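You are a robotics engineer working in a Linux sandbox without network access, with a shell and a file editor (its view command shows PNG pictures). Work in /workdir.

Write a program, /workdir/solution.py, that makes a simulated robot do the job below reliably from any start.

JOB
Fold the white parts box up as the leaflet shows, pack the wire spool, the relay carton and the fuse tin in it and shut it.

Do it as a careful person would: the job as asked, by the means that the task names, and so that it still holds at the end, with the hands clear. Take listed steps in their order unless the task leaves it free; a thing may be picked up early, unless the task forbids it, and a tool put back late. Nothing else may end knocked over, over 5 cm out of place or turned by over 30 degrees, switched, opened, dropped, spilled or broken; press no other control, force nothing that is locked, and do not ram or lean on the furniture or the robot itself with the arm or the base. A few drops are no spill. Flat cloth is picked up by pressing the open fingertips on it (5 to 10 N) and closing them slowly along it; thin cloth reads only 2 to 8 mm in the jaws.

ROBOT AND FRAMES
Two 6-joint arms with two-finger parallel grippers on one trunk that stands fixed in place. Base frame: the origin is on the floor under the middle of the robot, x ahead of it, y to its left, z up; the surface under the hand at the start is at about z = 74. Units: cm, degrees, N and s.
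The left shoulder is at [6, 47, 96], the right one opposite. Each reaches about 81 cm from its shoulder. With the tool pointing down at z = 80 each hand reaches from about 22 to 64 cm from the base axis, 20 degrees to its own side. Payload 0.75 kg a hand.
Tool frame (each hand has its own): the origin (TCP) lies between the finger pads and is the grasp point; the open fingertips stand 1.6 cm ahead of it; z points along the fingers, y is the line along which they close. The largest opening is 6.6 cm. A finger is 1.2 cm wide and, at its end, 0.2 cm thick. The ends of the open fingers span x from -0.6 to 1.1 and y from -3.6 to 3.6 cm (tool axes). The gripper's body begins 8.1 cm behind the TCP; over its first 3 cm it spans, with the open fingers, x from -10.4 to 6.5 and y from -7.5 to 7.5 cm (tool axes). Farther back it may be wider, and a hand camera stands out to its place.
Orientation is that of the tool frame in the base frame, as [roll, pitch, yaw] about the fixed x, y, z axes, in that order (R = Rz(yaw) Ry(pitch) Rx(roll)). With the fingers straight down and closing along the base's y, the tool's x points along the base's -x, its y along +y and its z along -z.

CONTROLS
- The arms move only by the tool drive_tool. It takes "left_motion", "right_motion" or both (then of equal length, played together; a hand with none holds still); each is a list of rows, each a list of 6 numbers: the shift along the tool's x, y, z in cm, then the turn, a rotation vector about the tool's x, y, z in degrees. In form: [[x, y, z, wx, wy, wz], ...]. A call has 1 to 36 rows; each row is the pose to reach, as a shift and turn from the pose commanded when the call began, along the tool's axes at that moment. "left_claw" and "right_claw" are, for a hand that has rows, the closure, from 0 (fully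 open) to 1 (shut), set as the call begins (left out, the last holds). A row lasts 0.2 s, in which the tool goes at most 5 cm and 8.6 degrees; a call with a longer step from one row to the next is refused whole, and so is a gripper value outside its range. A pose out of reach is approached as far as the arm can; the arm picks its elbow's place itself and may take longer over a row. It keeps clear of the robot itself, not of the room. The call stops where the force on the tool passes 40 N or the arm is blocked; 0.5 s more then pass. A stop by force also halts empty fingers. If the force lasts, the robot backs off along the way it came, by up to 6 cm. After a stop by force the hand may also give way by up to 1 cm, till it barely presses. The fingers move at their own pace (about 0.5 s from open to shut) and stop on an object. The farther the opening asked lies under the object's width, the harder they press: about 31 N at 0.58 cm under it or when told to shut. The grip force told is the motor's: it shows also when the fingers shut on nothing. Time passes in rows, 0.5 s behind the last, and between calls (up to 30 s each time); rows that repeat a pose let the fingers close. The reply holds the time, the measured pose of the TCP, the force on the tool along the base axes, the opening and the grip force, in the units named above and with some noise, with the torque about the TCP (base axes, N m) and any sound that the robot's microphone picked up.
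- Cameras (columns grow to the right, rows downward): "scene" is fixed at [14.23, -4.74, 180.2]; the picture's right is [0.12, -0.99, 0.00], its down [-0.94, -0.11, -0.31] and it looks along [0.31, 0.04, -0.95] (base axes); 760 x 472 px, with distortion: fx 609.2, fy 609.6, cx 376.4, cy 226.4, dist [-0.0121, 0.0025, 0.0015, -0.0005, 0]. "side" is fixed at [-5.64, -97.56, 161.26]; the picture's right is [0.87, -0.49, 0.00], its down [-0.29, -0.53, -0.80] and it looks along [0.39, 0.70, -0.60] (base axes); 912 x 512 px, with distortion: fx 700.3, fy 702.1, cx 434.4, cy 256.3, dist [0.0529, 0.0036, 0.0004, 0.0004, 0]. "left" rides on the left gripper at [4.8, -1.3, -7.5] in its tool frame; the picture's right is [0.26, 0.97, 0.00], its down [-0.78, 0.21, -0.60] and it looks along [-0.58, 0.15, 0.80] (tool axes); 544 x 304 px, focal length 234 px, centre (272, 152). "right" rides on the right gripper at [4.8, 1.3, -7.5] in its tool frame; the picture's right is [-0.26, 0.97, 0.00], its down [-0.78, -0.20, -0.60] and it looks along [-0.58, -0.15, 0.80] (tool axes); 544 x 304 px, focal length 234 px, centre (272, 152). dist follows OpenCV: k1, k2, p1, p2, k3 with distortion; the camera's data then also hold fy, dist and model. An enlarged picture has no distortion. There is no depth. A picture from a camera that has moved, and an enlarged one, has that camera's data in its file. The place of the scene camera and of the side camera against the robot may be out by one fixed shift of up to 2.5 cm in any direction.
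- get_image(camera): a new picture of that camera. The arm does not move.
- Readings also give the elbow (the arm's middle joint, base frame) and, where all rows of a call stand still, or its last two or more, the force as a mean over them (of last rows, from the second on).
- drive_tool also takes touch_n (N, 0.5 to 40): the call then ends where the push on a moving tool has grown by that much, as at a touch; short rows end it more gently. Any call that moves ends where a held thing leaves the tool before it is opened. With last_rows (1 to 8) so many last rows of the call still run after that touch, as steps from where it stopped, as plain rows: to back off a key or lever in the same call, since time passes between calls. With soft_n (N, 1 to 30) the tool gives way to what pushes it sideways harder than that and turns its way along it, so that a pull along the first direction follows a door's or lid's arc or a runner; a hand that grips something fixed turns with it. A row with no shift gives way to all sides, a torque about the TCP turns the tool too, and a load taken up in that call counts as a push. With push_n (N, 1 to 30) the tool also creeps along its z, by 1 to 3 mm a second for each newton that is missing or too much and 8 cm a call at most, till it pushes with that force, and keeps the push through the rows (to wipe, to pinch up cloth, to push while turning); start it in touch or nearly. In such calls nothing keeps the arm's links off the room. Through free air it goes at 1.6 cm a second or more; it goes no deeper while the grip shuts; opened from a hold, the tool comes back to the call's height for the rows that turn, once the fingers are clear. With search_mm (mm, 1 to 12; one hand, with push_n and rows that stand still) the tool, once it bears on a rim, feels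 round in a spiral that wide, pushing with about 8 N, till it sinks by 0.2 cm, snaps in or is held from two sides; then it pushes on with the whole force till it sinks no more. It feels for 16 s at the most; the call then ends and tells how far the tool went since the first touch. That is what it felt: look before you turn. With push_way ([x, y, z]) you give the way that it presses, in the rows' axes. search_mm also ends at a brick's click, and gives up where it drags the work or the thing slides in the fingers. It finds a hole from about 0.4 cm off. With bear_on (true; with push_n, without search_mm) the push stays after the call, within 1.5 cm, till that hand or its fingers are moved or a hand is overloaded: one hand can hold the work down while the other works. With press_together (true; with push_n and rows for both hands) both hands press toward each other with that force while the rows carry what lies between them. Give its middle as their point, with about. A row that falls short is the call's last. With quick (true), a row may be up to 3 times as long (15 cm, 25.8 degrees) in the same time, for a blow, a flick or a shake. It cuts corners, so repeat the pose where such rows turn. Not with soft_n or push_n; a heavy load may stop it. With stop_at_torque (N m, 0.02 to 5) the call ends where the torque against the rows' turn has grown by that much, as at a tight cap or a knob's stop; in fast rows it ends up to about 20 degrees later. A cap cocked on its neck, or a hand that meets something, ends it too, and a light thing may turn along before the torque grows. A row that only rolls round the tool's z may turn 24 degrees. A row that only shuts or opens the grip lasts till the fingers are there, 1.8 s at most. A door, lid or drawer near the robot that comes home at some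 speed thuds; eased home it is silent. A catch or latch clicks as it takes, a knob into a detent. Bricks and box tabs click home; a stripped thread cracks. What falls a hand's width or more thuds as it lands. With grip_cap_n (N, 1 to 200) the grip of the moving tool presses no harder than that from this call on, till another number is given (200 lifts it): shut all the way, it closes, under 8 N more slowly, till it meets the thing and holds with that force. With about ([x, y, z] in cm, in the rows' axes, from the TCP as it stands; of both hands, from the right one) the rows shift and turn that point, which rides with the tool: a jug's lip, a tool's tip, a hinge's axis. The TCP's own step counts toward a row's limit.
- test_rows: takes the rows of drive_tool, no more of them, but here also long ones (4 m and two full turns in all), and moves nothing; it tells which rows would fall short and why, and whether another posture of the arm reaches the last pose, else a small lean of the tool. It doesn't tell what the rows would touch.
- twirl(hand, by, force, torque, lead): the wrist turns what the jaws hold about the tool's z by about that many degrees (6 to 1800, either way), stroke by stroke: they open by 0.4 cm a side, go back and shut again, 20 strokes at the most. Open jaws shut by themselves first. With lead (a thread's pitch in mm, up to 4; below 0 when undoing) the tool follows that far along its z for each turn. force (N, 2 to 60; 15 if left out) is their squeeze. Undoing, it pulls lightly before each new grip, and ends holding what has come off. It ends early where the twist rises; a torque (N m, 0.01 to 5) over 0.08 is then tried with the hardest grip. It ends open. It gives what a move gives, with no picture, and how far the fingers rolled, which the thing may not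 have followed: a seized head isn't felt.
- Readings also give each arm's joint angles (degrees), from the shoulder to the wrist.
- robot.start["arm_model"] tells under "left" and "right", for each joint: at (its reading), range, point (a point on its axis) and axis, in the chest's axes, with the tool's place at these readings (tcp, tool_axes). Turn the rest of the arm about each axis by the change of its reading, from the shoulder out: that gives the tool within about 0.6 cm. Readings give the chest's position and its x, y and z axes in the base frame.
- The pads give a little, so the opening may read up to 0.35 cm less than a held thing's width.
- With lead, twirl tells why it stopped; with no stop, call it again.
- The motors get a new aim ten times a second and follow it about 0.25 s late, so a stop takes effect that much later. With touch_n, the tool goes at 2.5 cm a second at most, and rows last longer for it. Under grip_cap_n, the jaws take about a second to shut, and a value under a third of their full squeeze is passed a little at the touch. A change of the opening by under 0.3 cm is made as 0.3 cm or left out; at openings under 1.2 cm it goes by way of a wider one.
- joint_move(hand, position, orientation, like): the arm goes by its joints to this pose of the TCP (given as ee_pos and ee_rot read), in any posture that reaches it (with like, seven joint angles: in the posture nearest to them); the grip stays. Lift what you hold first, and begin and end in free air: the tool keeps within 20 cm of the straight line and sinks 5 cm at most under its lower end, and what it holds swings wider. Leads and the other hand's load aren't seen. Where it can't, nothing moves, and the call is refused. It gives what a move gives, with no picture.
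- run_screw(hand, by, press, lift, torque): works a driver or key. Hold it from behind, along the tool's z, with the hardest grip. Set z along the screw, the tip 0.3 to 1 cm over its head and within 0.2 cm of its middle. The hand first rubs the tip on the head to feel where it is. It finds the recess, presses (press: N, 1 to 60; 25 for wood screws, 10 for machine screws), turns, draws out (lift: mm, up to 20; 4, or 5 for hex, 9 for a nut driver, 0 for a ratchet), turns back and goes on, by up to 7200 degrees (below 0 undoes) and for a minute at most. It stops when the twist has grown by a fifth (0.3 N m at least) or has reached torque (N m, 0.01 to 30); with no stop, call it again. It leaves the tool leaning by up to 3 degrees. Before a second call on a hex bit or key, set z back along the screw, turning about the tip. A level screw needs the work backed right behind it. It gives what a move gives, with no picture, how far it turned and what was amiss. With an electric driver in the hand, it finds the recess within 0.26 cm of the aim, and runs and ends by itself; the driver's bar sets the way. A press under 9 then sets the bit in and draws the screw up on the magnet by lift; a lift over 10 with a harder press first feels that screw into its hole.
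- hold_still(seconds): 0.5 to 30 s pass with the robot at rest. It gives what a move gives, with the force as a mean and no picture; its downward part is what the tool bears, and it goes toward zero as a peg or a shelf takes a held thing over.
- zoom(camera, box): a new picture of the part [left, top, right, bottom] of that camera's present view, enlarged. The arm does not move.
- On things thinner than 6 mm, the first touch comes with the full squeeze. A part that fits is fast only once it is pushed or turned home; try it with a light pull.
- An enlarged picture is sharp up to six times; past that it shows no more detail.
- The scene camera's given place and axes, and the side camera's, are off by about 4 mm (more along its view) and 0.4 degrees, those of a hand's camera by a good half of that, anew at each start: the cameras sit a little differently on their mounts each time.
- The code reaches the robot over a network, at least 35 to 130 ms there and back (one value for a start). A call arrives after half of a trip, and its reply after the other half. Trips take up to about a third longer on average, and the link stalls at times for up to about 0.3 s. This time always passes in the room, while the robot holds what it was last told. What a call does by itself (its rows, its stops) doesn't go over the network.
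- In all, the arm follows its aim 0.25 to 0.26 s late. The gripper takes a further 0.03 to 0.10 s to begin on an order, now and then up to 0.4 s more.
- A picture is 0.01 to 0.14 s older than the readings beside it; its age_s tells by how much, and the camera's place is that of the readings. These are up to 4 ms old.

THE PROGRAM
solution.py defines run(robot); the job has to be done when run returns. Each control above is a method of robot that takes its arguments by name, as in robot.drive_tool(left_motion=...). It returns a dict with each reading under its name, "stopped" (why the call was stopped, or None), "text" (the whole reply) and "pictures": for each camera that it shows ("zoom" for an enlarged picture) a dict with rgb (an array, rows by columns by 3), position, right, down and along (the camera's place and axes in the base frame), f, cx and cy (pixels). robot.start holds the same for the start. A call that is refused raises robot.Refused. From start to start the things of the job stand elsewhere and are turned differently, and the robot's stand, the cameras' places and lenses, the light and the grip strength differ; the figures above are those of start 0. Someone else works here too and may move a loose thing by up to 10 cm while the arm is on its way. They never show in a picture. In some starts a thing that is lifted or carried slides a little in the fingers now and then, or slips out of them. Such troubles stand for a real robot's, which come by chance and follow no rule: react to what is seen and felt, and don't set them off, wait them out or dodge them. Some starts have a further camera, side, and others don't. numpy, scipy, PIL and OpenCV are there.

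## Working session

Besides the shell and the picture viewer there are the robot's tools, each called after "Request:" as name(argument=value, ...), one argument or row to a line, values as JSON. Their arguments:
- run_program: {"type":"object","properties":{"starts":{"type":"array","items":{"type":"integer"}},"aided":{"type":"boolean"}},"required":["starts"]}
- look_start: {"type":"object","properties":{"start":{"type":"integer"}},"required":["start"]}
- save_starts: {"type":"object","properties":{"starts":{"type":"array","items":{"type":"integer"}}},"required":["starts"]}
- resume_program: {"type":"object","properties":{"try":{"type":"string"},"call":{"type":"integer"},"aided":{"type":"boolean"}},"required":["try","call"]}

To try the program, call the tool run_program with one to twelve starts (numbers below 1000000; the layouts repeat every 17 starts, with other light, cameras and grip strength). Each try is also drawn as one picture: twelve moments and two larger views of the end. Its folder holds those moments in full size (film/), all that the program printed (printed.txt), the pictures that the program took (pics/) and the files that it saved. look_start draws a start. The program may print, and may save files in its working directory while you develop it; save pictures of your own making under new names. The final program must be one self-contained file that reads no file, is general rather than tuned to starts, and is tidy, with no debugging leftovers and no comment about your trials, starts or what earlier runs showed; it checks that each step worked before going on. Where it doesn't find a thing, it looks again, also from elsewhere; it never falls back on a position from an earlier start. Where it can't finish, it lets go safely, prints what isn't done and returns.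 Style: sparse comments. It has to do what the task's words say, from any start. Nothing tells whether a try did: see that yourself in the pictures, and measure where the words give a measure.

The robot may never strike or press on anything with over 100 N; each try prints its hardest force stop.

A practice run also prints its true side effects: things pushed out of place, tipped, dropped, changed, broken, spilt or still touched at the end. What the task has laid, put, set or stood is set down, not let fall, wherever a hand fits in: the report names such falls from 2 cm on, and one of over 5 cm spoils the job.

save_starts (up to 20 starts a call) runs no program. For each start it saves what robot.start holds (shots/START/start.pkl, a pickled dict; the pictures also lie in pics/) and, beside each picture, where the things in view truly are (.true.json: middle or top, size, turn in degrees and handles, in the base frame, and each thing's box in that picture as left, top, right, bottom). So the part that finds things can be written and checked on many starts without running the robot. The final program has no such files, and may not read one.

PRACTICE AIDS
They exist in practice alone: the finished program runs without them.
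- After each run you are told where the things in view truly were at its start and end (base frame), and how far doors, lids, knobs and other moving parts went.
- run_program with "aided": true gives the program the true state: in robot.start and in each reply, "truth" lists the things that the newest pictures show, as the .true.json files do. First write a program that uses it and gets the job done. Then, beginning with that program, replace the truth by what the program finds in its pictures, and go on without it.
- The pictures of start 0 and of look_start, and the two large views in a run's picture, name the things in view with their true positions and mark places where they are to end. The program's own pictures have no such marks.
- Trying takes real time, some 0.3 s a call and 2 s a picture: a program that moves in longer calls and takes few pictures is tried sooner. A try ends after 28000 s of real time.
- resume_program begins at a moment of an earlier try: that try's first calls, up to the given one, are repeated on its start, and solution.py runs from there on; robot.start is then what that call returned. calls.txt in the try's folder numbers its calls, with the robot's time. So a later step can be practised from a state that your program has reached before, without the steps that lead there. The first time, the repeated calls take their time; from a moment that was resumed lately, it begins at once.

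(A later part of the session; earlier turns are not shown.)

View /workdir/v/m1.png

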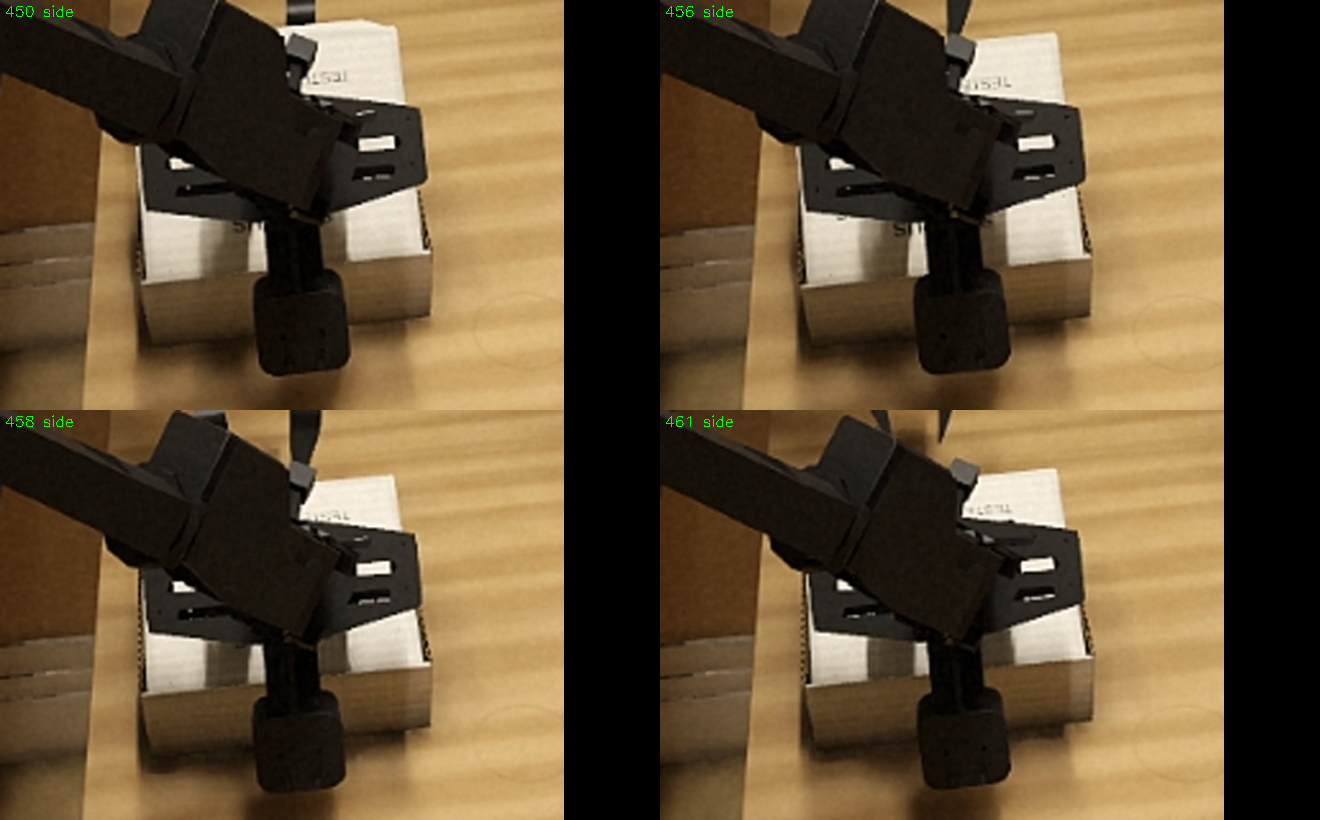

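View /workdir/v/m.png

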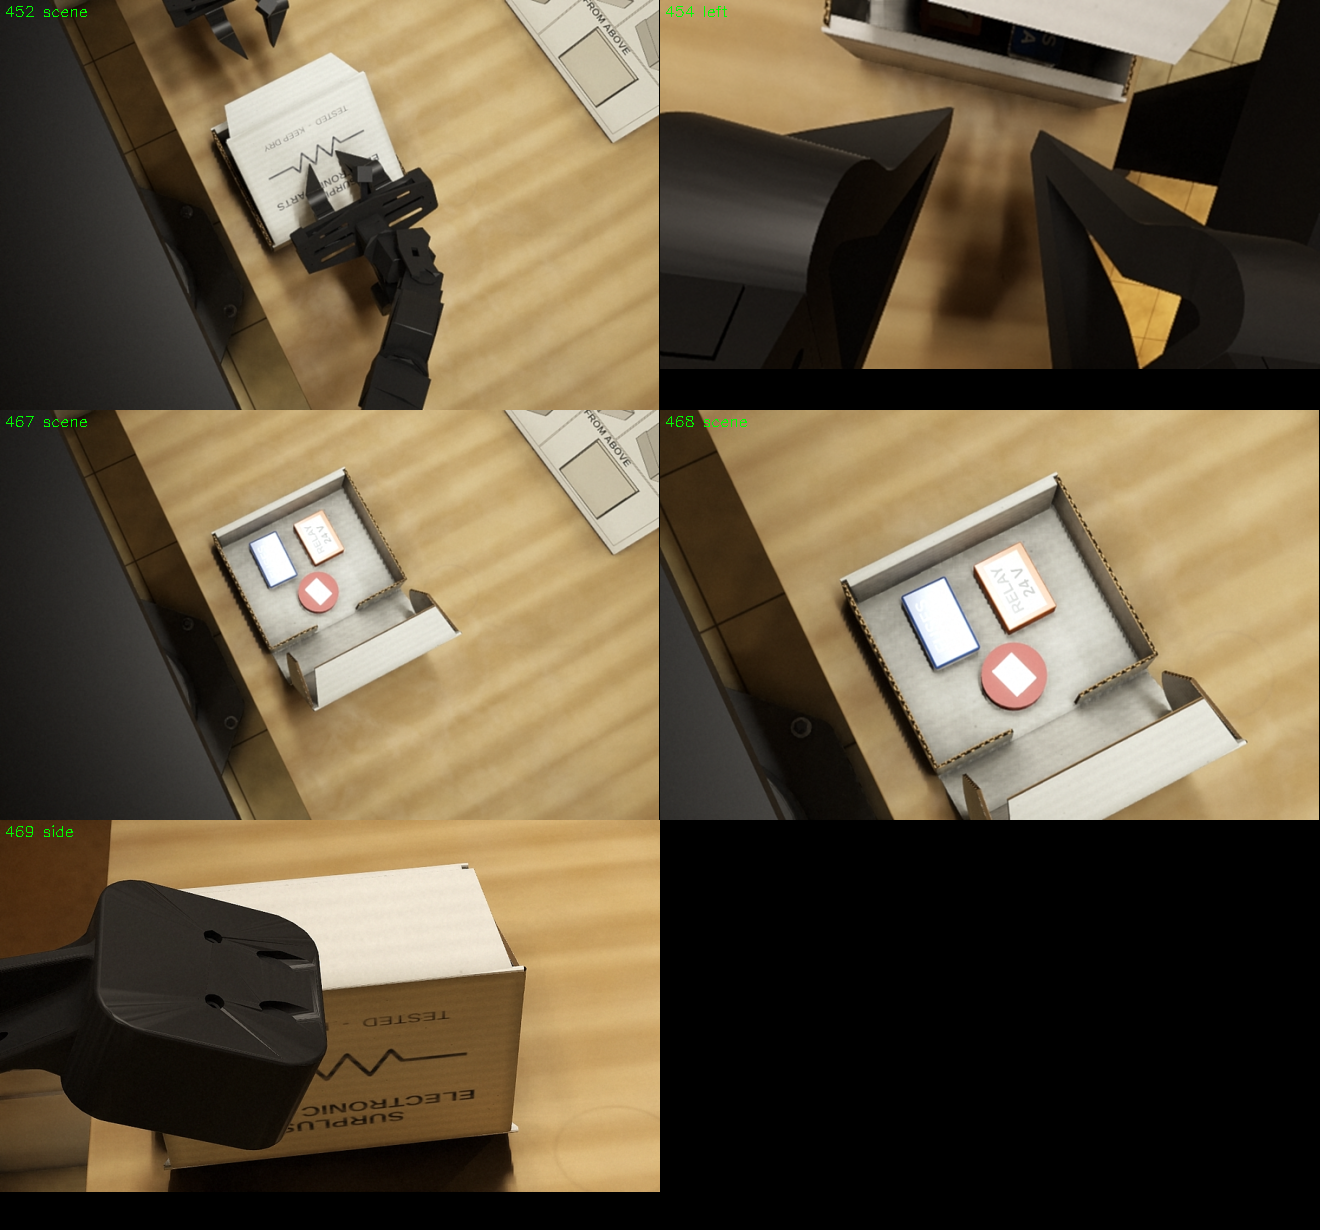

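```bash
cd /workdir; wc -l src/*.py; ls runs | tail -20; cat dev/mk; cat dev/at
```

```text
  317 src/a_core.py
  237 src/b_see.py
   83 src/b_things.py
  126 src/b_tune.py
  466 src/c_fold.py
  360 src/d_job.py
    1 src/y_state.py
  101 src/z_dev.py
 1691 total
050_start7
051_start13
051_start2
051_start6
051_start7
052_start1
052_start2
053_start1
054_start2
054_start5
054_start6
054_start7
055_start17
055_start20
055_start21
055_start22
055_start23
055_start24
055_start25
055_start26
#!/bin/bash
# mk [first last]: builds the dev solution; with first > 0 the saved state is restored
cd /workdir; cat src/[a-d]_*.py src/y_state.py src/z_dev.py > solution.py
echo "def run(robot): stages(begin(robot,${1:-0}>0),${1:-0},${2:-99})" >> solution.py; python3 -m py_compile solution.py
#!/usr/bin/env python3
"""at RUN_startN STAGE|N [...]: writes src/y_state.py with the state at those moments; prints the calls to resume from"""
import sys,pickle,glob,numpy as np
def plain(v):
    if isinstance(v,dict): return {k:plain(x) for k,x in v.items()}
    if isinstance(v,(list,tuple)): return [plain(x) for x in v]
    return v.tolist() if isinstance(v,(np.ndarray,np.generic)) else v
out=[]
for run,at in zip(sys.argv[1::2],sys.argv[2::2]):
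    d=glob.glob(f'/workdir/runs/{run}')[0]; T,marks=pickle.load(open(d+'/trace.pkl','rb')); n=int(at) if at.isdigit() else dict(marks)[int(at[1:])]
    S=dict(T[n-1][1]); nxt=T[min(n,len(T)-1)][1]
    for k in ('box','angles','things','correction','fix','lid_left','extra'): S[k]=nxt[k]
    for h in ('left','right'): S[h]=dict(S[h],**{k:nxt[h][k] for k in ('offset','base','error')})
    out.append(plain(S)); last=int(open(d+'/calls.txt').read().strip().split('\n')[-1].split()[0]); print(d.split('/')[-1],'call',last-len(T)+n)
open('/workdir/src/y_state.py','w').write('STATE='+repr(out)+'\n')
```

```bash
cd /workdir; cat src/a_core.py src/b_see.py
```

```text
"""Folds a roll-end mailer box with two arms, packs three things in it and shuts it."""
import re
from functools import partial

import cv2
import numpy as np
from numpy.linalg import inv, norm
from scipy.ndimage import map_coordinates
from scipy.optimize import least_squares
from scipy.spatial import ConvexHull
from scipy.spatial.transform import Rotation

TABLE = 74.0
JAWS = 6.6
X, Y, Z = np.eye(3)


class Failed(Exception):
    pass


# ---------------------------------------------------------------- poses

def unit(v):
    return np.asarray(v, float) / norm(v)


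def sin(deg):
    return np.sin(np.radians(deg))


def cos(deg):
    return np.cos(np.radians(deg))


def ray(deg):
    return np.array([cos(deg), sin(deg)])


def rot(axis, deg):
    return cv2.Rodrigues(unit(axis) * np.radians(deg))[0]


def rotvec(R):
    return Rotation.from_matrix(R).as_rotvec(degrees=True)


def pose(R, p):
    M = np.eye(4)
    M[:3, :3], M[:3, 3] = R, p
    return M


def shift(x, y, z):
    return pose(np.eye(3), [x, y, z])


def about(p, axis, deg):
    R = rot(axis, deg)
    return pose(R, p - R @ p)


def apply(M, points):
    return np.asarray(points, float) @ M[:3, :3].T + M[:3, 3]


def blend(A, B, t):
    turn = Rotation.from_rotvec(rotvec(A[:3, :3].T @ B[:3, :3]) * t, degrees=True).as_matrix()
    return pose(A[:3, :3] @ turn, A[:3, 3] * (1 - t) + B[:3, 3] * t)


def hand(point, fingers, jaws):
    """Fingertip pose; the hand's camera lies on the side jaws x fingers."""
    z = unit(fingers)
    y = unit(jaws - z * (z @ jaws))
    return pose(np.column_stack([np.cross(y, z), y, z]), point)


def nudged(M, by):
    return M @ pose(cv2.Rodrigues(np.radians(by[3:]))[0], by[:3])


def fit(misses, start, doubt, scale):
    """Least squares in which misses beyond scale count little and each value is held near zero by its doubt."""
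    def residuals(values):
        m = misses(values)
        return np.r_[np.sign(m) * scale * np.sqrt(np.log1p((m / scale) ** 2)), values / doubt]

    return least_squares(residuals, start, x_scale=doubt, ftol=1e-4, max_nfev=15).x


def ramp(a, b, step):
    return np.linspace(a, b, int(np.ceil(abs(b - a) / step)) + 1)


# ---------------------------------------------------------------- arms

TIP = shift(0, 0, 1.6)
UNTIP = shift(0, 0, -1.6)
UPPER, ELBOW_SET, FORE, WRIST = 30.0, 5.95, 30.0, 19.97 + 1.6
LOW = np.array([-172, -100, 17, -172, -102, -172])
HIGH = np.array([172, 68, 170, 172, 122, 172])
STIFF = np.array([1.5, 4.8, 4.2, 0.4, 0.9, 0.25])  # N m per degree
PLAY = np.array([0.22, 0.58, 0.48, 0.17, 0.15, 0.24])  # degrees


class Arm:
    """Poses are true fingertip poses; offsets, sag, friction and load are fed forward."""

    def __init__(self, name, reading):
        self.name = name
        self.side = 1 if name == "left" else -1
        self.sign = np.array([-1, 1, 1, -1, 1, -1]) if name == "left" else np.ones(6)
        self.shoulder = np.array([6, 47.0 * self.side, 96])
        self.base = np.eye(4)
        self.offset = np.zeros(6)
        self.bias = np.zeros(6)
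        self.take(reading)
        self.resume()

    def take(self, reading):
        angles = np.array(reading[self.name + "_joint angles"])[[0, 1, 3, 4, 5, 6]]
        R = Rotation.from_euler("xyz", reading[self.name + "_ee_rot"], degrees=True).as_matrix()
        self.read = pose(R, reading[self.name + "_ee_pos"])
        fine = self.ik(self.base @ self.read @ TIP, angles)
        self.joints = fine if fine is not None and np.abs(fine - angles).max() < 0.3 else angles
        self.force = np.array(reading[self.name + "_ft_force"])
        self.opening = reading[self.name + "_opening"]
        self.squeeze = reading[self.name + "_gripper_force"]

    def stay(self):
        """After a stop the robot holds the arm where it is."""
        self.command = self.chain(self.joints - self.sag(self.joints)[0])[0] @ UNTIP

    def resume(self):
        self.stay()
        self.recalibrated()
        self.load = np.zeros(6)
        self.way = np.zeros(6)

    def recalibrated(self):
        self.goal = self.tip()
        self.aim = self.joints + self.offset

    def chain(self, q):
        """The fingertips' pose and the joints' points and axes, as the robot reckons them."""
        a = q * self.sign
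        R1 = rot(Z, a[0])
        R2 = R1 @ rot(Y, a[1])
        R3 = R2 @ rot(Y, a[2])
        R4 = R3 @ rot(Z, a[3])
        R5 = R4 @ rot(Y, a[4])
        elbow = self.shoulder + R2 @ [ELBOW_SET, 0, UPPER]
        wrist = elbow + R3[:, 2] * FORE
        points = np.array([self.shoulder, self.shoulder, elbow, wrist, wrist, wrist])
        axes = np.array([Z, R2[:, 1], R3[:, 1], R4[:, 2], R5[:, 1], R5[:, 2]]) * self.sign[:, None]
        return pose(R5 @ rot(Z, a[5]), wrist + R5[:, 2] * WRIST), points, axes

    def fk(self, q):
        return self.base @ self.chain(q)[0]

    def ik(self, M, near=None):
        """The joints for M nearest to the given ones; with none given, the wrist bends the usual way."""
        M = inv(self.base) @ M
        w = M[:3, 3] - M[:3, 2] * WRIST - self.shoulder
        upper = np.hypot(UPPER, ELBOW_SET)
        c = (w @ w - upper ** 2 - FORE ** 2) / (2 * upper * FORE)
        if abs(c) > 1:
            return None
        bend, kink = np.arccos(c), np.arctan2(ELBOW_SET, UPPER)
        lift = np.arctan2(np.hypot(w[0], w[1]), w[2]) - np.arctan2(FORE * np.sin(bend), upper + FORE * c)
        a = np.degrees([np.arctan2(w[1], w[0]), lift - kink, bend + kink])
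        W = (rot(Z, a[0]) @ rot(Y, a[1] + a[2])).T @ M[:3, :3]
        options = []
        for s in (1, -1):
            b = np.degrees([np.arctan2(s * W[1, 2], s * W[0, 2]), s * np.arccos(np.clip(W[2, 2], -1, 1)),
                            np.arctan2(s * W[2, 1], -s * W[2, 0])])
            q = np.r_[a, b] * self.sign
            if near is None:
                return q
            q[[3, 5]] += 360 * np.round((near - q)[[3, 5]] / 360)
            options.append(q)
        return min(options, key=lambda q: np.abs(q - near).sum())

    def posture(self, M):
        q = self.ik(M)
        return q if self.allows(q, 2) else None

    def allows(self, q, margin=0):
        return q is not None and (q - self.offset > LOW + margin).all() and (q - self.offset < HIGH - margin).all()

    def room(self, way):
        """The least distance in degrees from a joint's limit or a straight wrist along the way."""
        q, least = self.posture(way[0]), np.inf
        for M in way:
            q = None if q is None else self.ik(M, q)
            if q is None:
                return -np.inf
            least = min(least, (q - self.offset - LOW).min(), (HIGH - q + self.offset).min(), q[4] - 12)
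        return least

    def tip(self):
        return self.fk(self.joints + self.offset)

    def sag(self, q):
        M, p, axes = self.chain(q)
        masses = [((p[1] + p[2]) / 2, 0.9, 1), ((p[2] + p[3]) / 2, 0.8, 2),
                  (p[3] + M[:3, 2] * 4, 0.25, 4), (apply(M, [-2.5, 0, -13.6]), 0.6, 5)]
        g = np.array([sum(np.cross(c - p[j], -0.0981 * m * Z) @ axes[j] for c, m, k in masses if k >= j)
                      for j in range(6)])
        return g * [0, 0.13, 0.16, 0.7, 0.4, 0] + [0, 0.35, 0, 0, 0, 0], PLAY + [0, 0.08 * (g[1] - 6), 0, 0, 0, 0]

    def order(self, M, load):
        """The pose to command next so that the fingertips come to M and exert the wrench load."""
        q = self.ik(M, self.aim)
        if not self.allows(q):
            raise Failed(f"the {self.name} hand cannot reach {M[:3, 3].round(1)}")
        _, p, axes = self.chain(q)
        torque = ((np.cross(M[:3, 3] - p, load[:3]) + load[3:]) * axes).sum(1) / 100
        aim = q + torque / STIFF
        self.way = np.clip(self.way + (aim - self.aim) / 0.12, -1, 1)
        self.aim, self.goal, self.load = aim, M, load
        sag, play = self.sag(q)
        return self.chain(aim - self.offset - sag - self.bias + play * self.way)[0] @ UNTIP


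def pressing(M, force, finger=0.0):
    """A waypoint that presses down on the table, with the fingertip at finger along the jaws."""
    push = -force * Z
    return M, np.r_[push, np.cross(M[:3, 1] * finger, push)]


class Rig:
    def __init__(self, robot):
        self.robot = robot
        self.arms = [Arm(name, robot.start) for name in ("left", "right")]
        self.clicks = 0
        self.carrying = False

    def call(self, control, **arguments):
        try:
            reply = getattr(self.robot, control)(**arguments)
        except self.robot.Refused as refusal:
            raise Failed(f"{control} was refused: {refusal}") from None
        if "left_ee_pos" in reply:
            for arm in self.arms:
                arm.take(reply)
        self.clicks += "".join(re.findall("heard:.*", reply["text"])).count("click")
        return reply

    def place(self, arm, M):
        """Goes to M by the joints, which also fixes the commanded pose."""
        arm.aim = arm.posture(M)
        arm.way = np.sign(arm.aim - arm.joints - arm.offset)
        command = arm.order(M, np.zeros(6))
        like = np.insert(arm.aim, 2, 0)
        angles = Rotation.from_matrix(command[:3, :3]).as_euler("xyz", degrees=True)
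        self.call("joint_move", hand=arm.name, position=command[:3, 3].tolist(), orientation=angles.tolist(),
                  like=like.tolist())
        arm.command = command

    def rows(self, arm, way, step, turn):
        commands = []
        for point in way:
            M, load = point if isinstance(point, tuple) else (point, np.zeros(6))
            A, before = arm.goal, arm.load
            n = int(max(norm(M[:3, 3] - A[:3, 3]) / step,
                        norm(rotvec(A[:3, :3].T @ M[:3, :3])) / turn) + 0.999) or 1
            for t in np.arange(1, n + 1) / n:
                C = arm.order(blend(A, M, t), before + (load - before) * t)
                last = commands[-1] if commands else arm.command
                k = int(max(norm(C[:3, 3] - last[:3, 3]) / 4.9,
                            norm(rotvec(last[:3, :3].T @ C[:3, :3])) / 8.5)) + 1
                commands += [blend(last, C, (i + 1) / k) for i in range(k)]
        return commands

    def move(self, ways, opening=None, cap=None, step=3.0, turn=6.0, **more):
        """Leads the arms through their waypoints together."""
        plans = {arm: self.rows(arm, way, step, turn) for arm, way in ways.items()}
        count, first = max(len(plan) for plan in plans.values()), 0
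        while first < count:
            arguments = dict(more) if cap is None else dict(more, grip_cap_n=cap)
            for arm, plan in plans.items():
                part = (plan + plan[-1:] * count)[first:min(first + 36, count)]
                steps = [inv(arm.command) @ C for C in part]
                arguments[arm.name + "_motion"] = [[*S[:3, 3].tolist(), *rotvec(S[:3, :3]).tolist()] for S in steps]
                arm.command = part[-1]
                if opening is not None and arm in ways:
                    arguments[arm.name + "_claw"] = float(np.clip(1 - opening / JAWS, 0, 1))
            reply = self.call("drive_tool", **arguments)
            stopped = reply["stopped"] or ("out of reach" if "out of reach" in reply["text"] else None)
            row = re.search(r"row (\d+)", stopped or "")
            if row and "left the tool" in stopped and not self.carrying:
                first += min(int(row[1]), len(part))
                for arm in self.arms:
                    plans.setdefault(arm, [arm.command])
                    arm.stay()
                count = max(count, first + 1)
            elif stopped:
                for arm in self.arms:
                    arm.resume()
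                raise Failed(f"the move was stopped: {stopped}")
            else:
                first += 36

    def travel(self, arm, M, opening=None):
        """Goes straight to M through free air, turning the hand the way its joints allow."""
        first, last = arm.ik(arm.goal, arm.aim), arm.posture(M)
        if last is None:
            raise Failed(f"the {arm.name} hand cannot reach {M[:3, 3].round(1)}")
        way = []
        for t in ramp(0, 1, 10 / max(np.abs(last - first).max(), 1))[1:]:
            W = arm.fk(first + (last - first) * t)
            straight = pose(W[:3, :3], arm.goal[:3, 3] * (1 - t) + M[:3, 3] * t)
            way.append(straight if arm.allows(arm.ik(straight, first + (last - first) * t), 1) else W)
        self.move({arm: way}, opening, step=4.0, turn=7.0)
        arm.bias += 0.4 * np.clip(arm.joints + arm.offset - arm.aim, -0.6, 0.6)


# ---------------------------------------------------------------- the box
# Box frame: origin on the table under the middle of the base, y towards the lid, x towards the robot.
# It is left-handed when the lid lies to the left, so that one choreography serves both cases.

CARD = 0.3
BLANK = {  # panel: parent, a point of its hinge, its outline for x > 0 (None: no cut between two corners)
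    "base": (None, None, [(8.65, -7.65), None, (8.65, 7.66)]),
    "side": ("base", (8.65, 0), [(8.65, -7.4), None, (14, -7.4), (14, 7.4), None, (8.65, 7.4)]),
    "front ear": ("side", (0, -7.32), [(9, -7.4), (9, -13.35), (12.8, -13.35), (13.8, -11.3), (13.8, -7.4)]),
    "back ear": ("side", (0, 7.32), [(13.8, 7.4), (13.8, 11.3), (12.8, 13.35), (9, 13.35), (9, 7.4)]),
    "front wall": ("base", (0, -7.65), [(8.82, -12.96), (8.82, -7.65)]),
    "wall top": ("front wall", (0, -12.96), [(8.4, -13.64), None, (8.4, -12.96)]),
    "inner wall": ("wall top", (0, -13.64), [(0, -18.85), (2.9, -18.85), (3.05, -19.15), (6.25, -19.15), (6.4, -18.85),
                                             (8.1, -18.85), (8.4, -13.64)]),
    "back wall": ("base", (0, 7.66), [(8.68, 7.66), (8.68, 12.96)]),
    "lid": ("back wall", (0, 12.96), [(8.3, 12.96), None, (8.3, 27.26)]),
    "wing": ("lid", (8.21, 0), [(8.3, 13.1), None, (8.9, 13.9), (10, 14.5), (11.6, 16.5), (12.7, 18.7), (12.7, 25),
                                (8.3, 26.7)]),
    "flap": ("lid", (0, 27.26), [(7.75, 27.26), (6.6, 31.85), (0, 31.85)]),
}
PAIRED = ("side", "front ear", "back ear", "wing")


def dotted(a, b):
    return a + np.outer(np.arange(0.35, norm(b - a) - 0.3, 0.5), unit(b - a))


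class Panel:
    """One stiff piece of the blank; paired ones are named (kind, +1 or -1) for the near and the far one."""

    def __init__(self, kind, x):
        parent, hinge, outline = BLANK[kind]
        self.name = (kind, x) if x else kind
        self.parent = (parent, x) if parent in PAIRED else parent
        corners, points, normals = [], [np.empty((0, 3))], [np.empty((0, 3))]
        for s in [x] if x else (1, -1):
            line = [c and np.array([s * c[0], c[1], CARD / 2]) for c in outline]
            corners += [c for c in line if c is not None]
            for a, b in zip(line, line[1:]):
                if a is not None and b is not None:
                    points.append(dotted(a, b))
                    normals.append(np.tile(s * np.cross(unit(b - a), Z), (len(points[-1]), 1)))
        self.points, self.normals = np.concatenate(points), np.concatenate(normals)
        self.bounds = ConvexHull(np.array(corners)[:, :2]).equations
        if hinge:
            self.hinge = np.array([hinge[0] * (x or 1), hinge[1], CARD / 2])
            self.out = unit(self.hinge * [1, 1, 0])
            self.axis = np.cross(self.out, Z)
            ends = [(c - self.hinge) @ self.axis for c in corners if (c - self.hinge) @ self.out < 0.2]
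            self.crease = dotted(self.hinge + min(ends) * self.axis, self.hinge + max(ends) * self.axis)


PANELS = [Panel(kind, x) for kind in BLANK for x in ((1, -1) if kind in PAIRED else (0,))]


def placed(angles):
    """Where each panel is carried from its flat place."""
    moves = {"base": np.eye(4)}
    for panel in PANELS[1:]:
        moves[panel.name] = moves[panel.parent] @ about(panel.hinge, panel.axis, angles.get(panel.name, 0))
    return moves


def borders(angles, eye):
    """Points on the cut edges and sharp folds seen from eye, each with a step along and a step to the darker side."""
    moves, parts = placed(angles), []
    eyes = {name: apply(inv(M), eye) - Z * CARD / 2 for name, M in moves.items()}
    faces = {name: Z * np.sign(e[2]) * CARD / 2 for name, e in eyes.items()}

    def add(name, points, out, darker):
        parts.append(apply(moves[name], np.stack([points, points + 0.1 * np.cross(Z, out), points + 0.1 * darker], 1)))

    for panel in PANELS:
        name, face = panel.name, faces[panel.name]
        add(name, panel.points + face, panel.normals, panel.normals)
        towards = eyes[name] - panel.points
        strip = ((towards * panel.normals).sum(1) > 0.5 * norm(towards, axis=1)) & (apply(moves[name], panel.points)[:, 2] > 1.2)
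        add(name, panel.points[strip] - face, panel.normals[strip], face)
        if angles.get(name, 0) > 45:
            for owner, out in ((panel.parent, panel.out), (name, -panel.out)):
                if abs(moves[owner][2, 2]) > 0.72:
                    add(owner, panel.crease + faces[owner] - out * faces[owner][2], out, out)
    edges = np.concatenate(parts)
    seen = np.ones(len(edges), bool)
    for panel in PANELS:
        p, e = apply(inv(moves[panel.name]), edges[:, 0]) - Z * CARD / 2, eyes[panel.name]
        crossing = p[:, :2] + (e[:2] - p[:, :2]) * (p[:, 2] / (p[:, 2] - e[2] + 1e-9))[:, None]
        inside = (crossing @ panel.bounds[:, :2].T + panel.bounds[:, 2] < 0.15).all(1)
        seen &= ~(inside & (p[:, 2] * np.sign(e[2]) < -0.2))
    return edges[seen]


def moved(box, x, y, turn):
    return pose(rot(Z, turn) @ box[:3, :3], box[:3, 3] + [x, y, 0])


# ---------------------------------------------------------------- pictures

SLACK = np.array([(x, y, 0) for x in ramp(-0.3, 0.3, 0.1) for y in ramp(-0.3, 0.3, 0.1)])


def camera_of(picture):
    return pose(np.column_stack([picture["right"], picture["down"], picture["along"]]), picture["position"])


def sample(image, at):
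    return map_coordinates(image, [at[..., 1], at[..., 0]], order=1, mode="nearest")


class View:
    """A picture with its camera's pose. Card is told from wood and from its own cut edges by its blue."""

    def __init__(self, picture, camera, white=None):
        self.camera, self.white = camera, white
        self.f, self.centre = picture["f"], np.array([picture["cx"], picture["cy"]]) - 0.5
        rgb = np.ascontiguousarray(picture["rgb"])
        if "dist" in picture:
            K = [np.array([[self.f, 0, self.centre[0]], [0, fy, self.centre[1]], [0, 0, 1]])
                 for fy in (picture.get("fy", self.f), self.f)]
            rgb = cv2.undistort(rgb, K[0], np.array(picture["dist"], float), None, K[1])
        self.rgb = rgb.astype(np.float32)
        smooth = cv2.GaussianBlur(self.rgb, (0, 0), 1)
        bright = smooth.max(2) / np.percentile(smooth.max(2), 95)
        tint = smooth[..., 2] / (smooth[..., 0] + 1)
        grey = tint > 0.95 * np.percentile(tint[bright > 0.9], 80)
        dark = ((bright < 0.27) | (grey & (bright < 0.5))).astype(np.uint8)
        dark = cv2.morphologyEx(dark, cv2.MORPH_OPEN, np.ones((6, 6), np.uint8))
        self.clear = cv2.distanceTransform(np.pad(1 - dark[1:-1, 1:-1], 1), cv2.DIST_L2, 3)
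        blue = self.rgb[..., 2] / np.percentile(smooth[..., 2], 95)
        self.sharp = cv2.GaussianBlur(blue, (0, 0), 0.7)
        self.cues = np.sqrt(blue) / 0.15, np.log((self.rgb[..., 2] + 8) / (self.rgb[..., 0] + 8)) / 0.3
        self.slopes = {}

    def project(self, points, camera=None):
        camera = self.camera if camera is None else camera
        d = (points - camera[:3, 3]) @ camera[:3, :3]
        return self.centre + self.f * d[..., :2] / np.maximum(d[..., 2:], 0.1)

    def card_colour(self, box):
        """The colour of the flat blank's base and lid."""
        at = self.project(apply(box, [(x, y, CARD) for x in range(-7, 8) for y in range(-7, 27)]))
        at = at[sample(self.clear, at) > 3]
        return np.median([sample(self.rgb[..., k], at) for k in range(3)], axis=1)

    def colours(self):
        """The logarithms of red, green and blue, zero on the card."""
        return np.log(np.moveaxis(cv2.GaussianBlur(self.rgb, (0, 0), 0.7) / self.white, -1, 0) + 0.04).astype(np.float32)

    def scale(self, point):
        """Pixels to the centimetre."""
        return self.f / norm(point - self.camera[:3, 3])

    def edges(self, box, angles):
        return borders(angles, apply(inv(box), self.camera[:3, 3]))

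    def lines(self, box, edges):
        """Where the edge points fall in the picture, and their outward normals there."""
        at, along, out = self.project(apply(box, edges)).transpose(1, 0, 2)
        normals = (along - at)[:, ::-1] * [1, -1]
        normals *= np.sign(((out - at) * normals).sum(1))[:, None] / (norm(normals, axis=1)[:, None] + 1e-9)
        return at, normals

    def contrast(self, at, normals, blur):
        """How sharply the picture darkens outwards at these places, from -1 to 1; 0 near the robot's dark parts."""
        if blur not in self.slopes:
            self.slopes[blur] = 0
            for cue, weight in zip(self.cues, (0.4, 0.6)):
                slope = np.stack(np.gradient(cv2.GaussianBlur(cue, (0, 0), blur))[::-1], -1) * -2.5 * np.hypot(blur, 0.8)
                self.slopes[blur] += slope * (weight * (self.clear > 1.5 * blur + 1) / np.sqrt(1 + (slope ** 2).sum(-1)))[..., None]
        slope = self.slopes[blur]
        u, v = (np.clip(at[..., k] + 0.5, 0, slope.shape[1 - k] - 1).astype(int) for k in (0, 1))
        s = slope[v, u]
        return s[..., 0] * normals[:, 0] + s[..., 1] * normals[:, 1] - 0.7 * np.abs(s[..., 0] * normals[:, 1] - s[..., 1] * normals[:, 0])

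    def search(self, box, angles, reach, turn, step):
        """The best-fitting pose of the box within reach and turn of the given one."""
        edges = self.edges(box, angles)
        edges = edges[::max(int(step / 0.3), 1)]
        shifts = np.array([[x, y, 0] for x in ramp(-reach, reach, step) for y in ramp(-reach, reach, step)])
        blur = max(round(0.7 * step * self.scale(box[:3, 3]), 1), 0.8)
        best = []
        for angle in ramp(-turn, turn, step * 3.5):
            turned = moved(box, 0, 0, angle)
            at = self.project(apply(turned, edges[:, 0]) + shifts[:, None])
            scores = self.contrast(at, self.lines(turned, edges)[1], blur).sum(1)
            best.append((scores.max(), *shifts[scores.argmax(), :2], angle))
        return moved(box, *max(best)[1:])

    def score(self, box, angles):
        """How well the box with these angles fits, with the camera allowed to be a little off."""
        edges = self.edges(box, angles)
        at = self.project(apply(box, edges[:, 0]) + SLACK[:, None])
        return (self.contrast(at, self.lines(box, edges)[1], 1.3).sum(1) - 40 * (SLACK ** 2).sum(1)).max()

    def steps(self, frame, edges, radius):
        """The edge points, the steepest step within radius pixels of each, and the normals there."""
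        at, normals = self.lines(frame, edges)
        offsets = np.arange(-radius - 1, radius + 1.1, 0.5)
        profile = sample(self.sharp, at[:, None] + normals[:, None] * offsets[:, None])
        drop = profile[:, :-2] - profile[:, 2:]
        k = drop[:, 1:-1].argmax(1) + 1
        a, b, c = (drop[np.arange(len(k)), k + i] for i in (-1, 0, 1))
        found = at + normals * (offsets[k + 1] + 0.25 * (a - c) / np.minimum(a - 2 * b + c, -1e-6))[:, None]
        good = b >= np.maximum(np.maximum(a, c), 0.01)
        return edges[good, 0], found[good], normals[good]

    def match(self, box, edges, radius):
        points, found, normals = self.steps(box, edges, radius)
        good = self.contrast(found, normals, 0.8) > 0.3
        return points[good], found[good], normals[good]

    def misses(self, matches, box, camera=None):
        points, found, normals = matches
        return ((self.project(apply(box, points), camera) - found) * normals).sum(1)

    def support(self, box, edges):
        """The share of the unhidden edge points that show, and their number."""
        count = (sample(self.clear, self.lines(box, edges)[0]) > 2.2).sum()
        return len(self.match(box, edges, 1.5)[0]) / max(count, 1), count

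    def refine(self, box, angles, radii=(3, 2)):
        edges = self.edges(box, angles)
        for radius in radii:
            matches = self.match(box, edges, radius)
            box = moved(box, *fit(lambda v: self.misses(matches, moved(box, *v)), np.zeros(3), np.ones(3), 0.7))
        return box

    def align(self, box, reach):
        """Moves the camera until the flat blank fits; returns the matches."""
        edges = self.edges(box, {})
        for radius in [r for r in (20, 14, 8, 5, 3, 2) if r <= reach]:
            matches = self.match(box, edges, radius)
            by = fit(lambda v: self.misses(matches, box, nudged(self.camera, v)), np.zeros(6), np.full(6, 2.0), radius / 6 + 0.3)
            self.camera = nudged(self.camera, by)
        return self.match(box, edges, 2)
```

```bash
cd /workdir; cat src/b_things.py src/b_tune.py
```

```text
# ---------------------------------------------------------------- the things to pack

def lattice(xs, ys, z):
    return np.stack(np.meshgrid(xs, ys, [z], indexing="ij"), -1)[:, :, 0]


class Thing:
    """size is length, width and height; berth is its place from the box's middle, along the base axes.

    On wood the thing is known by a patch (length, width, height) of a certain tint, on card by its hue,
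    given as the least excess of red over green and of green over blue."""

    def __init__(self, name, size, patches, tints, hue, berth):
        self.name, self.size, self.patches, self.tints, self.hue, self.berth = name, size, patches, tints, hue, berth
        self.round = size[0] == size[1]
        self.pose = None

    def tint(self, view, middle):
        """Redness for the spool, else blueness, which also tells the carton's label from wood; and its brightness."""
        r, g, b = view.colours()
        if self.name == "relay carton":
            return np.dstack([np.minimum(b - r, 0.6), g])
        if self.round:
            label = np.ones((int(2.6 * view.scale(middle)) | 1,) * 2, np.uint8)
            return np.dstack([1.7 * cv2.morphologyEx(np.clip(r + b - 2 * g, -0.1, 0.6), cv2.MORPH_CLOSE, label), 0 * g])
        return np.dstack([np.minimum(b - r - np.float32(0.2) * (view.clear < 1), 0.6), 0 * g])

    def find(self, view, middle, reach, step, avoid):
        """The pose within reach of middle where the patch stands out best from all four sides, with its score."""
        tint = self.tint(view, middle)
        offsets = np.arange(-reach - 4, reach + 4, step)
        grid = lattice(offsets, offsets, 0)

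        def mean(image, long, wide):
            return cv2.blur(image, (int(wide / step) | 1, int(long / step) | 1))

        best = (0, None)
        for angle in range(0, 90 if self.round else 180, 5):
            frame = pose(rot(Z, angle), [*middle[:2], TABLE])
            points = apply(frame, grid)
            allowed = (norm(grid, axis=-1) < reach) & (np.abs(points[..., :2] - [46, 0]) < [27, 57]).all(-1)
            for place in avoid:
                allowed &= norm(points[..., :2] - place[:2], axis=-1) > 3.2
            for length, width, height in self.patches:
                at = view.project(points + height * Z).astype(np.float32)
                image = cv2.remap(tint, at, None, cv2.INTER_LINEAR, borderValue=(9, 0))
                inner, bright = cv2.split(mean(image, length - 0.3, width - 0.3))
                rims = mean(image[..., 0], 0.4, width * 0.7), mean(image[..., 0], length * 0.7, 0.4)
                steps = inner - [np.roll(rims[axis], side * round((half + 0.2) / step), axis)
                                 for axis, half in enumerate((length / 2, width / 2)) for side in (1, -1)]
                score = np.minimum(steps.min(0) + 0.5 * steps.mean(0), 3 * steps.min(0))
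                score *= allowed & (bright > mean(image[..., 1], 8, 7) - 0.05) & (inner > self.tints[0]) & (inner < self.tints[1])
                if score.max() > best[0]:
                    best = score.max(), frame @ shift(*grid.reshape(-1, 3)[score.argmax()])
        return best

    def blot(self, view, box):
        """The pose of a blot of the thing's hue and size on the box's floor or open lid, or None."""
        points = apply(box, lattice(ramp(-8, 8, 0.1), ramp(-6.6, 27, 0.1), CARD + self.size[2]))
        r, g, b = (sample(plane, view.project(points)) for plane in view.colours())
        colour = (r - g + 1j * (g - b)) / complex(*self.hue)
        own = (colour.real > 1) & (np.abs(np.angle(colour, deg=True)) < 28) & (np.maximum(r, b) > -1.5)
        own = cv2.morphologyEx(own.astype(np.uint8), cv2.MORPH_OPEN, np.ones((3, 3), np.uint8))
        count, labels = cv2.connectedComponents(cv2.morphologyEx(own, cv2.MORPH_CLOSE, np.ones((7, 7), np.uint8)))
        for k in range(1, count):
            middle, sides, angle = cv2.minAreaRect(points[labels == k][:, :2].astype(np.float32))
            if np.abs(np.sort(sides)[::-1] - self.size[:2]).max() < 1.3:
                return pose(rot(Z, angle + 90 * (sides[1] > sides[0])), [*middle, TABLE + CARD])
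        return None

    def shows(self, view, place):
        """Whether colour shows where the thing would lie at that place on the white card."""
        points = lattice(ramp(-0.5, 0.5, 0.05), ramp(-0.5, 0.5, 0.05), 1) * self.size
        colours = np.array([sample(plane, view.project(apply(place, points))) for plane in view.colours()])
        return (np.ptp(colours, axis=0) > 0.45).mean() > 0.05


def things():
    return [Thing("wire spool", (4.8, 4.8, 1.8), [(4.8, 4.8, 1.2)], (0.3, 2), (0.45, 0), (0, -3.1)),
            Thing("relay carton", (5.6, 4.0, 1.9), [(4.6, 3.1, 1.9), (5.6, 4.0, 1.9)], (-0.5, 0.15), (0.3, 0.55), (3.2, 2.6)),
            Thing("fuse tin", (6.1, 3.7, 1.7), [(6.1, 3.7, 1.3)], (0.05, 2), (-0.3, -0.25), (-3.3, 2.5))]


# ---------------------------------------------------------------- calibration

LOOKS = np.array([(1, 0, 133, 75, 44, 111), (46, -11, 131, 64, 36, 78), (51, 48, 44, 21, 95, 46), (72, 52, 48, -19, 103, 60),
                  (62, 5, 127, -44, 48, -42), (73, 26, 88, -57, 57, -110), (4, 20, 116, 54, 75, -95)], float)
FINGER = np.array([(1.4, 4.41, -2.5), (0.92, 3.31, -0.08), (-0.07, 3.28, -0.14), (-1.08, 3.56, -3.0)])
# How far off each arm may be: its six joints, then the seats of its base and of its camera (three shifts, three turns).
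DOUBT = np.array([1, 1, 1, 3, 3, 3, 0.5, 0.5, 0.1, 0.15, 0.4, 0.01, 0.25, 0.25, 0.45, 0.22, 0.22, 0.22])


def finger_edges():
    """The outlines of the open fingertips, as seen by the hand's camera."""
    edges = []
    for side in (1, -1):
        corners = FINGER * [1, side, 1]
        inside = corners.mean(0) + [0, 0.3 * side, -1]
        for a, b in zip(corners, corners[1:]):
            for point in a + np.outer(np.linspace(0.15, 0.85, 6), b - a):
                edges.append([point, point + 0.1 * unit(b - a), point + 0.05 * (inside - point)])
    return np.array(edges)


def locate(views, box, angles, names):
    """The box's pose in the first view and the named hinges' angles in all of them, starting from what is expected."""
    scene, best = views[0], (0.4, None, None)
    for reach, turn, step, enough in ((0.8, 3, 0.2, 0.6), (4, 20, 0.4, 0.48), (12, 45, 0.8, 0)):
        found, bent = scene.search(box, angles, reach, turn, step), dict(angles)
        found = scene.refine(scene.search(found, angles, step, 4 * step, 0.2), angles)
        for name in names:
            trials = ramp(-35 if name[0].endswith("ear") else -15, 115, 1.0 if name in ("back wall", "lid") else 2.5)
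            scores = [sum(view.score(found, {**bent, name: a}) for view in views) for a in trials]
            bent[name] = trials[np.argmax(scores - np.minimum(0.2 * np.abs(trials - angles[name]), 6))]
        found = scene.refine(found, bent)
        best = max(best, (scene.support(found, scene.edges(found, bent))[0], found, bent), key=lambda b: b[0])
        if best[0] > enough:
            break
    if DEBUG: locate.support = best[0], reach
    return best[1:]


class Eyes:
    def __init__(self, rig):
        self.rig = rig
        pictures = rig.robot.start["pictures"]
        self.mounts = {arm: inv(arm.read @ TIP) @ camera_of(pictures[arm.name]) for arm in rig.arms}
        self.errors = {arm: np.zeros(6) for arm in rig.arms}
        self.whole = View(pictures["scene"], camera_of(pictures["scene"]))
        self.correction = np.eye(4)
        self.whites = {}

    def camera(self, arm, joints):
        return arm.fk(joints + arm.offset) @ nudged(self.mounts[arm], self.errors[arm])

    def hand(self, arm):
        self.rig.call("hold_still", seconds=0.5)
        picture = self.rig.call("get_image", camera=arm.name)["pictures"][arm.name]
        joints = arm.ik(arm.base @ camera_of(picture) @ inv(self.mounts[arm]), arm.joints)
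        joints = arm.joints if joints is None else joints
        view = View(picture, self.camera(arm, joints), self.whites.get(arm.name))
        view.arm, view.joints = arm, joints
        return view

    def scene(self, middle=None, size=None):
        """The scene camera's picture, or its enlarged part round a point."""
        if middle is None:
            picture = self.rig.call("get_image", camera="scene")["pictures"]["scene"]
        else:
            at = self.whole.project(middle, self.correction @ self.whole.camera)
            frame = np.array(self.whole.rgb.shape[1::-1])
            half = np.minimum(self.whole.scale(middle) * size / 2, frame / 2)
            at = np.clip(at, half, frame - half)
            picture = self.rig.call("zoom", camera="scene", box=np.r_[at - half, at + half].astype(int).tolist())["pictures"]["zoom"]
        return View(picture, self.correction @ camera_of(picture), self.whites.get("scene"))

    def find_blank(self):
        view = self.scene()
        box = view.search(shift(42, 0, TABLE), {}, 24, 180, 1.2)
        box = view.refine(view.search(box, {}, 1.5, 5, 0.3), {})
        return box if view.support(box, view.edges(box, {}))[0] > 0.5 else None

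    def adjust(self, values):
        for arm, own in zip(self.rig.arms, values.reshape(2, -1)):
            seat = shift(*arm.shoulder)
            arm.offset, arm.base, self.errors[arm] = own[:6], nudged(seat, own[6:12]) @ inv(seat), own[12:]

    def calibrate(self, seen, views):
        """Fits the arms' errors to hand views of the flat blank and of the fingertips; returns the blank's pose."""
        fingers, values = finger_edges(), np.zeros(3 + 2 * len(DOUBT))

        def misses(values):
            self.adjust(values[3:])
            box = moved(seen, *values[:3])
            return np.concatenate([view.misses(matches, box, self.camera(view.arm, view.joints)) for view, matches in blanks] +
                                  [view.misses(matches, np.eye(4), nudged(self.mounts[view.arm], self.errors[view.arm]))
                                   for view, matches in tips])

        for radius in (20, 10, 5, 2):
            box, blanks, tips = moved(seen, *values[:3]), [], []
            for view in views:
                view.camera = nudged(self.mounts[view.arm], self.errors[view.arm])
                tips.append((view, view.steps(np.eye(4), fingers, radius)))
                view.camera = self.camera(view.arm, view.joints)
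                if radius == 20:
                    view.camera = box @ inv(view.search(box, {}, 7, 8, 0.8)) @ view.camera
                matches = view.align(box, radius)
                if len(matches[0]) > 50 and view.support(box, view.edges(box, {}))[0] > 0.6:
                    blanks.append((view, matches))
            if min(sum(view.arm is arm for view, _ in blanks) for arm in self.rig.arms) < (2 if radius > 2 else 5):
                return None
            values = fit(misses, values, np.r_[5, 5, 5, DOUBT, DOUBT] / 3, radius / 6 + 0.6)
        miss = np.abs(misses(values)).mean()
        if DEBUG: print(len(blanks), round(miss, 2), end=' ', file=LOG)
        for arm in self.rig.arms:
            arm.recalibrated()
            self.whites[arm.name] = np.median([view.card_colour(box) for view, _ in blanks if view.arm is arm], axis=0)
        return moved(seen, *values[:3]) if miss < 0.6 else None

    def settle_scene(self, box, seen):
        """Corrects the scene camera, which showed the blank at seen, by the blank's true pose."""
        self.correction = box @ inv(seen) @ self.correction
        view = self.scene(apply(box, [0, 6, 0]), 60)
        before = view.camera
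        view.align(box, 8)
        self.correction = view.camera @ inv(before) @ self.correction
        self.whites["scene"] = view.card_colour(box)
```

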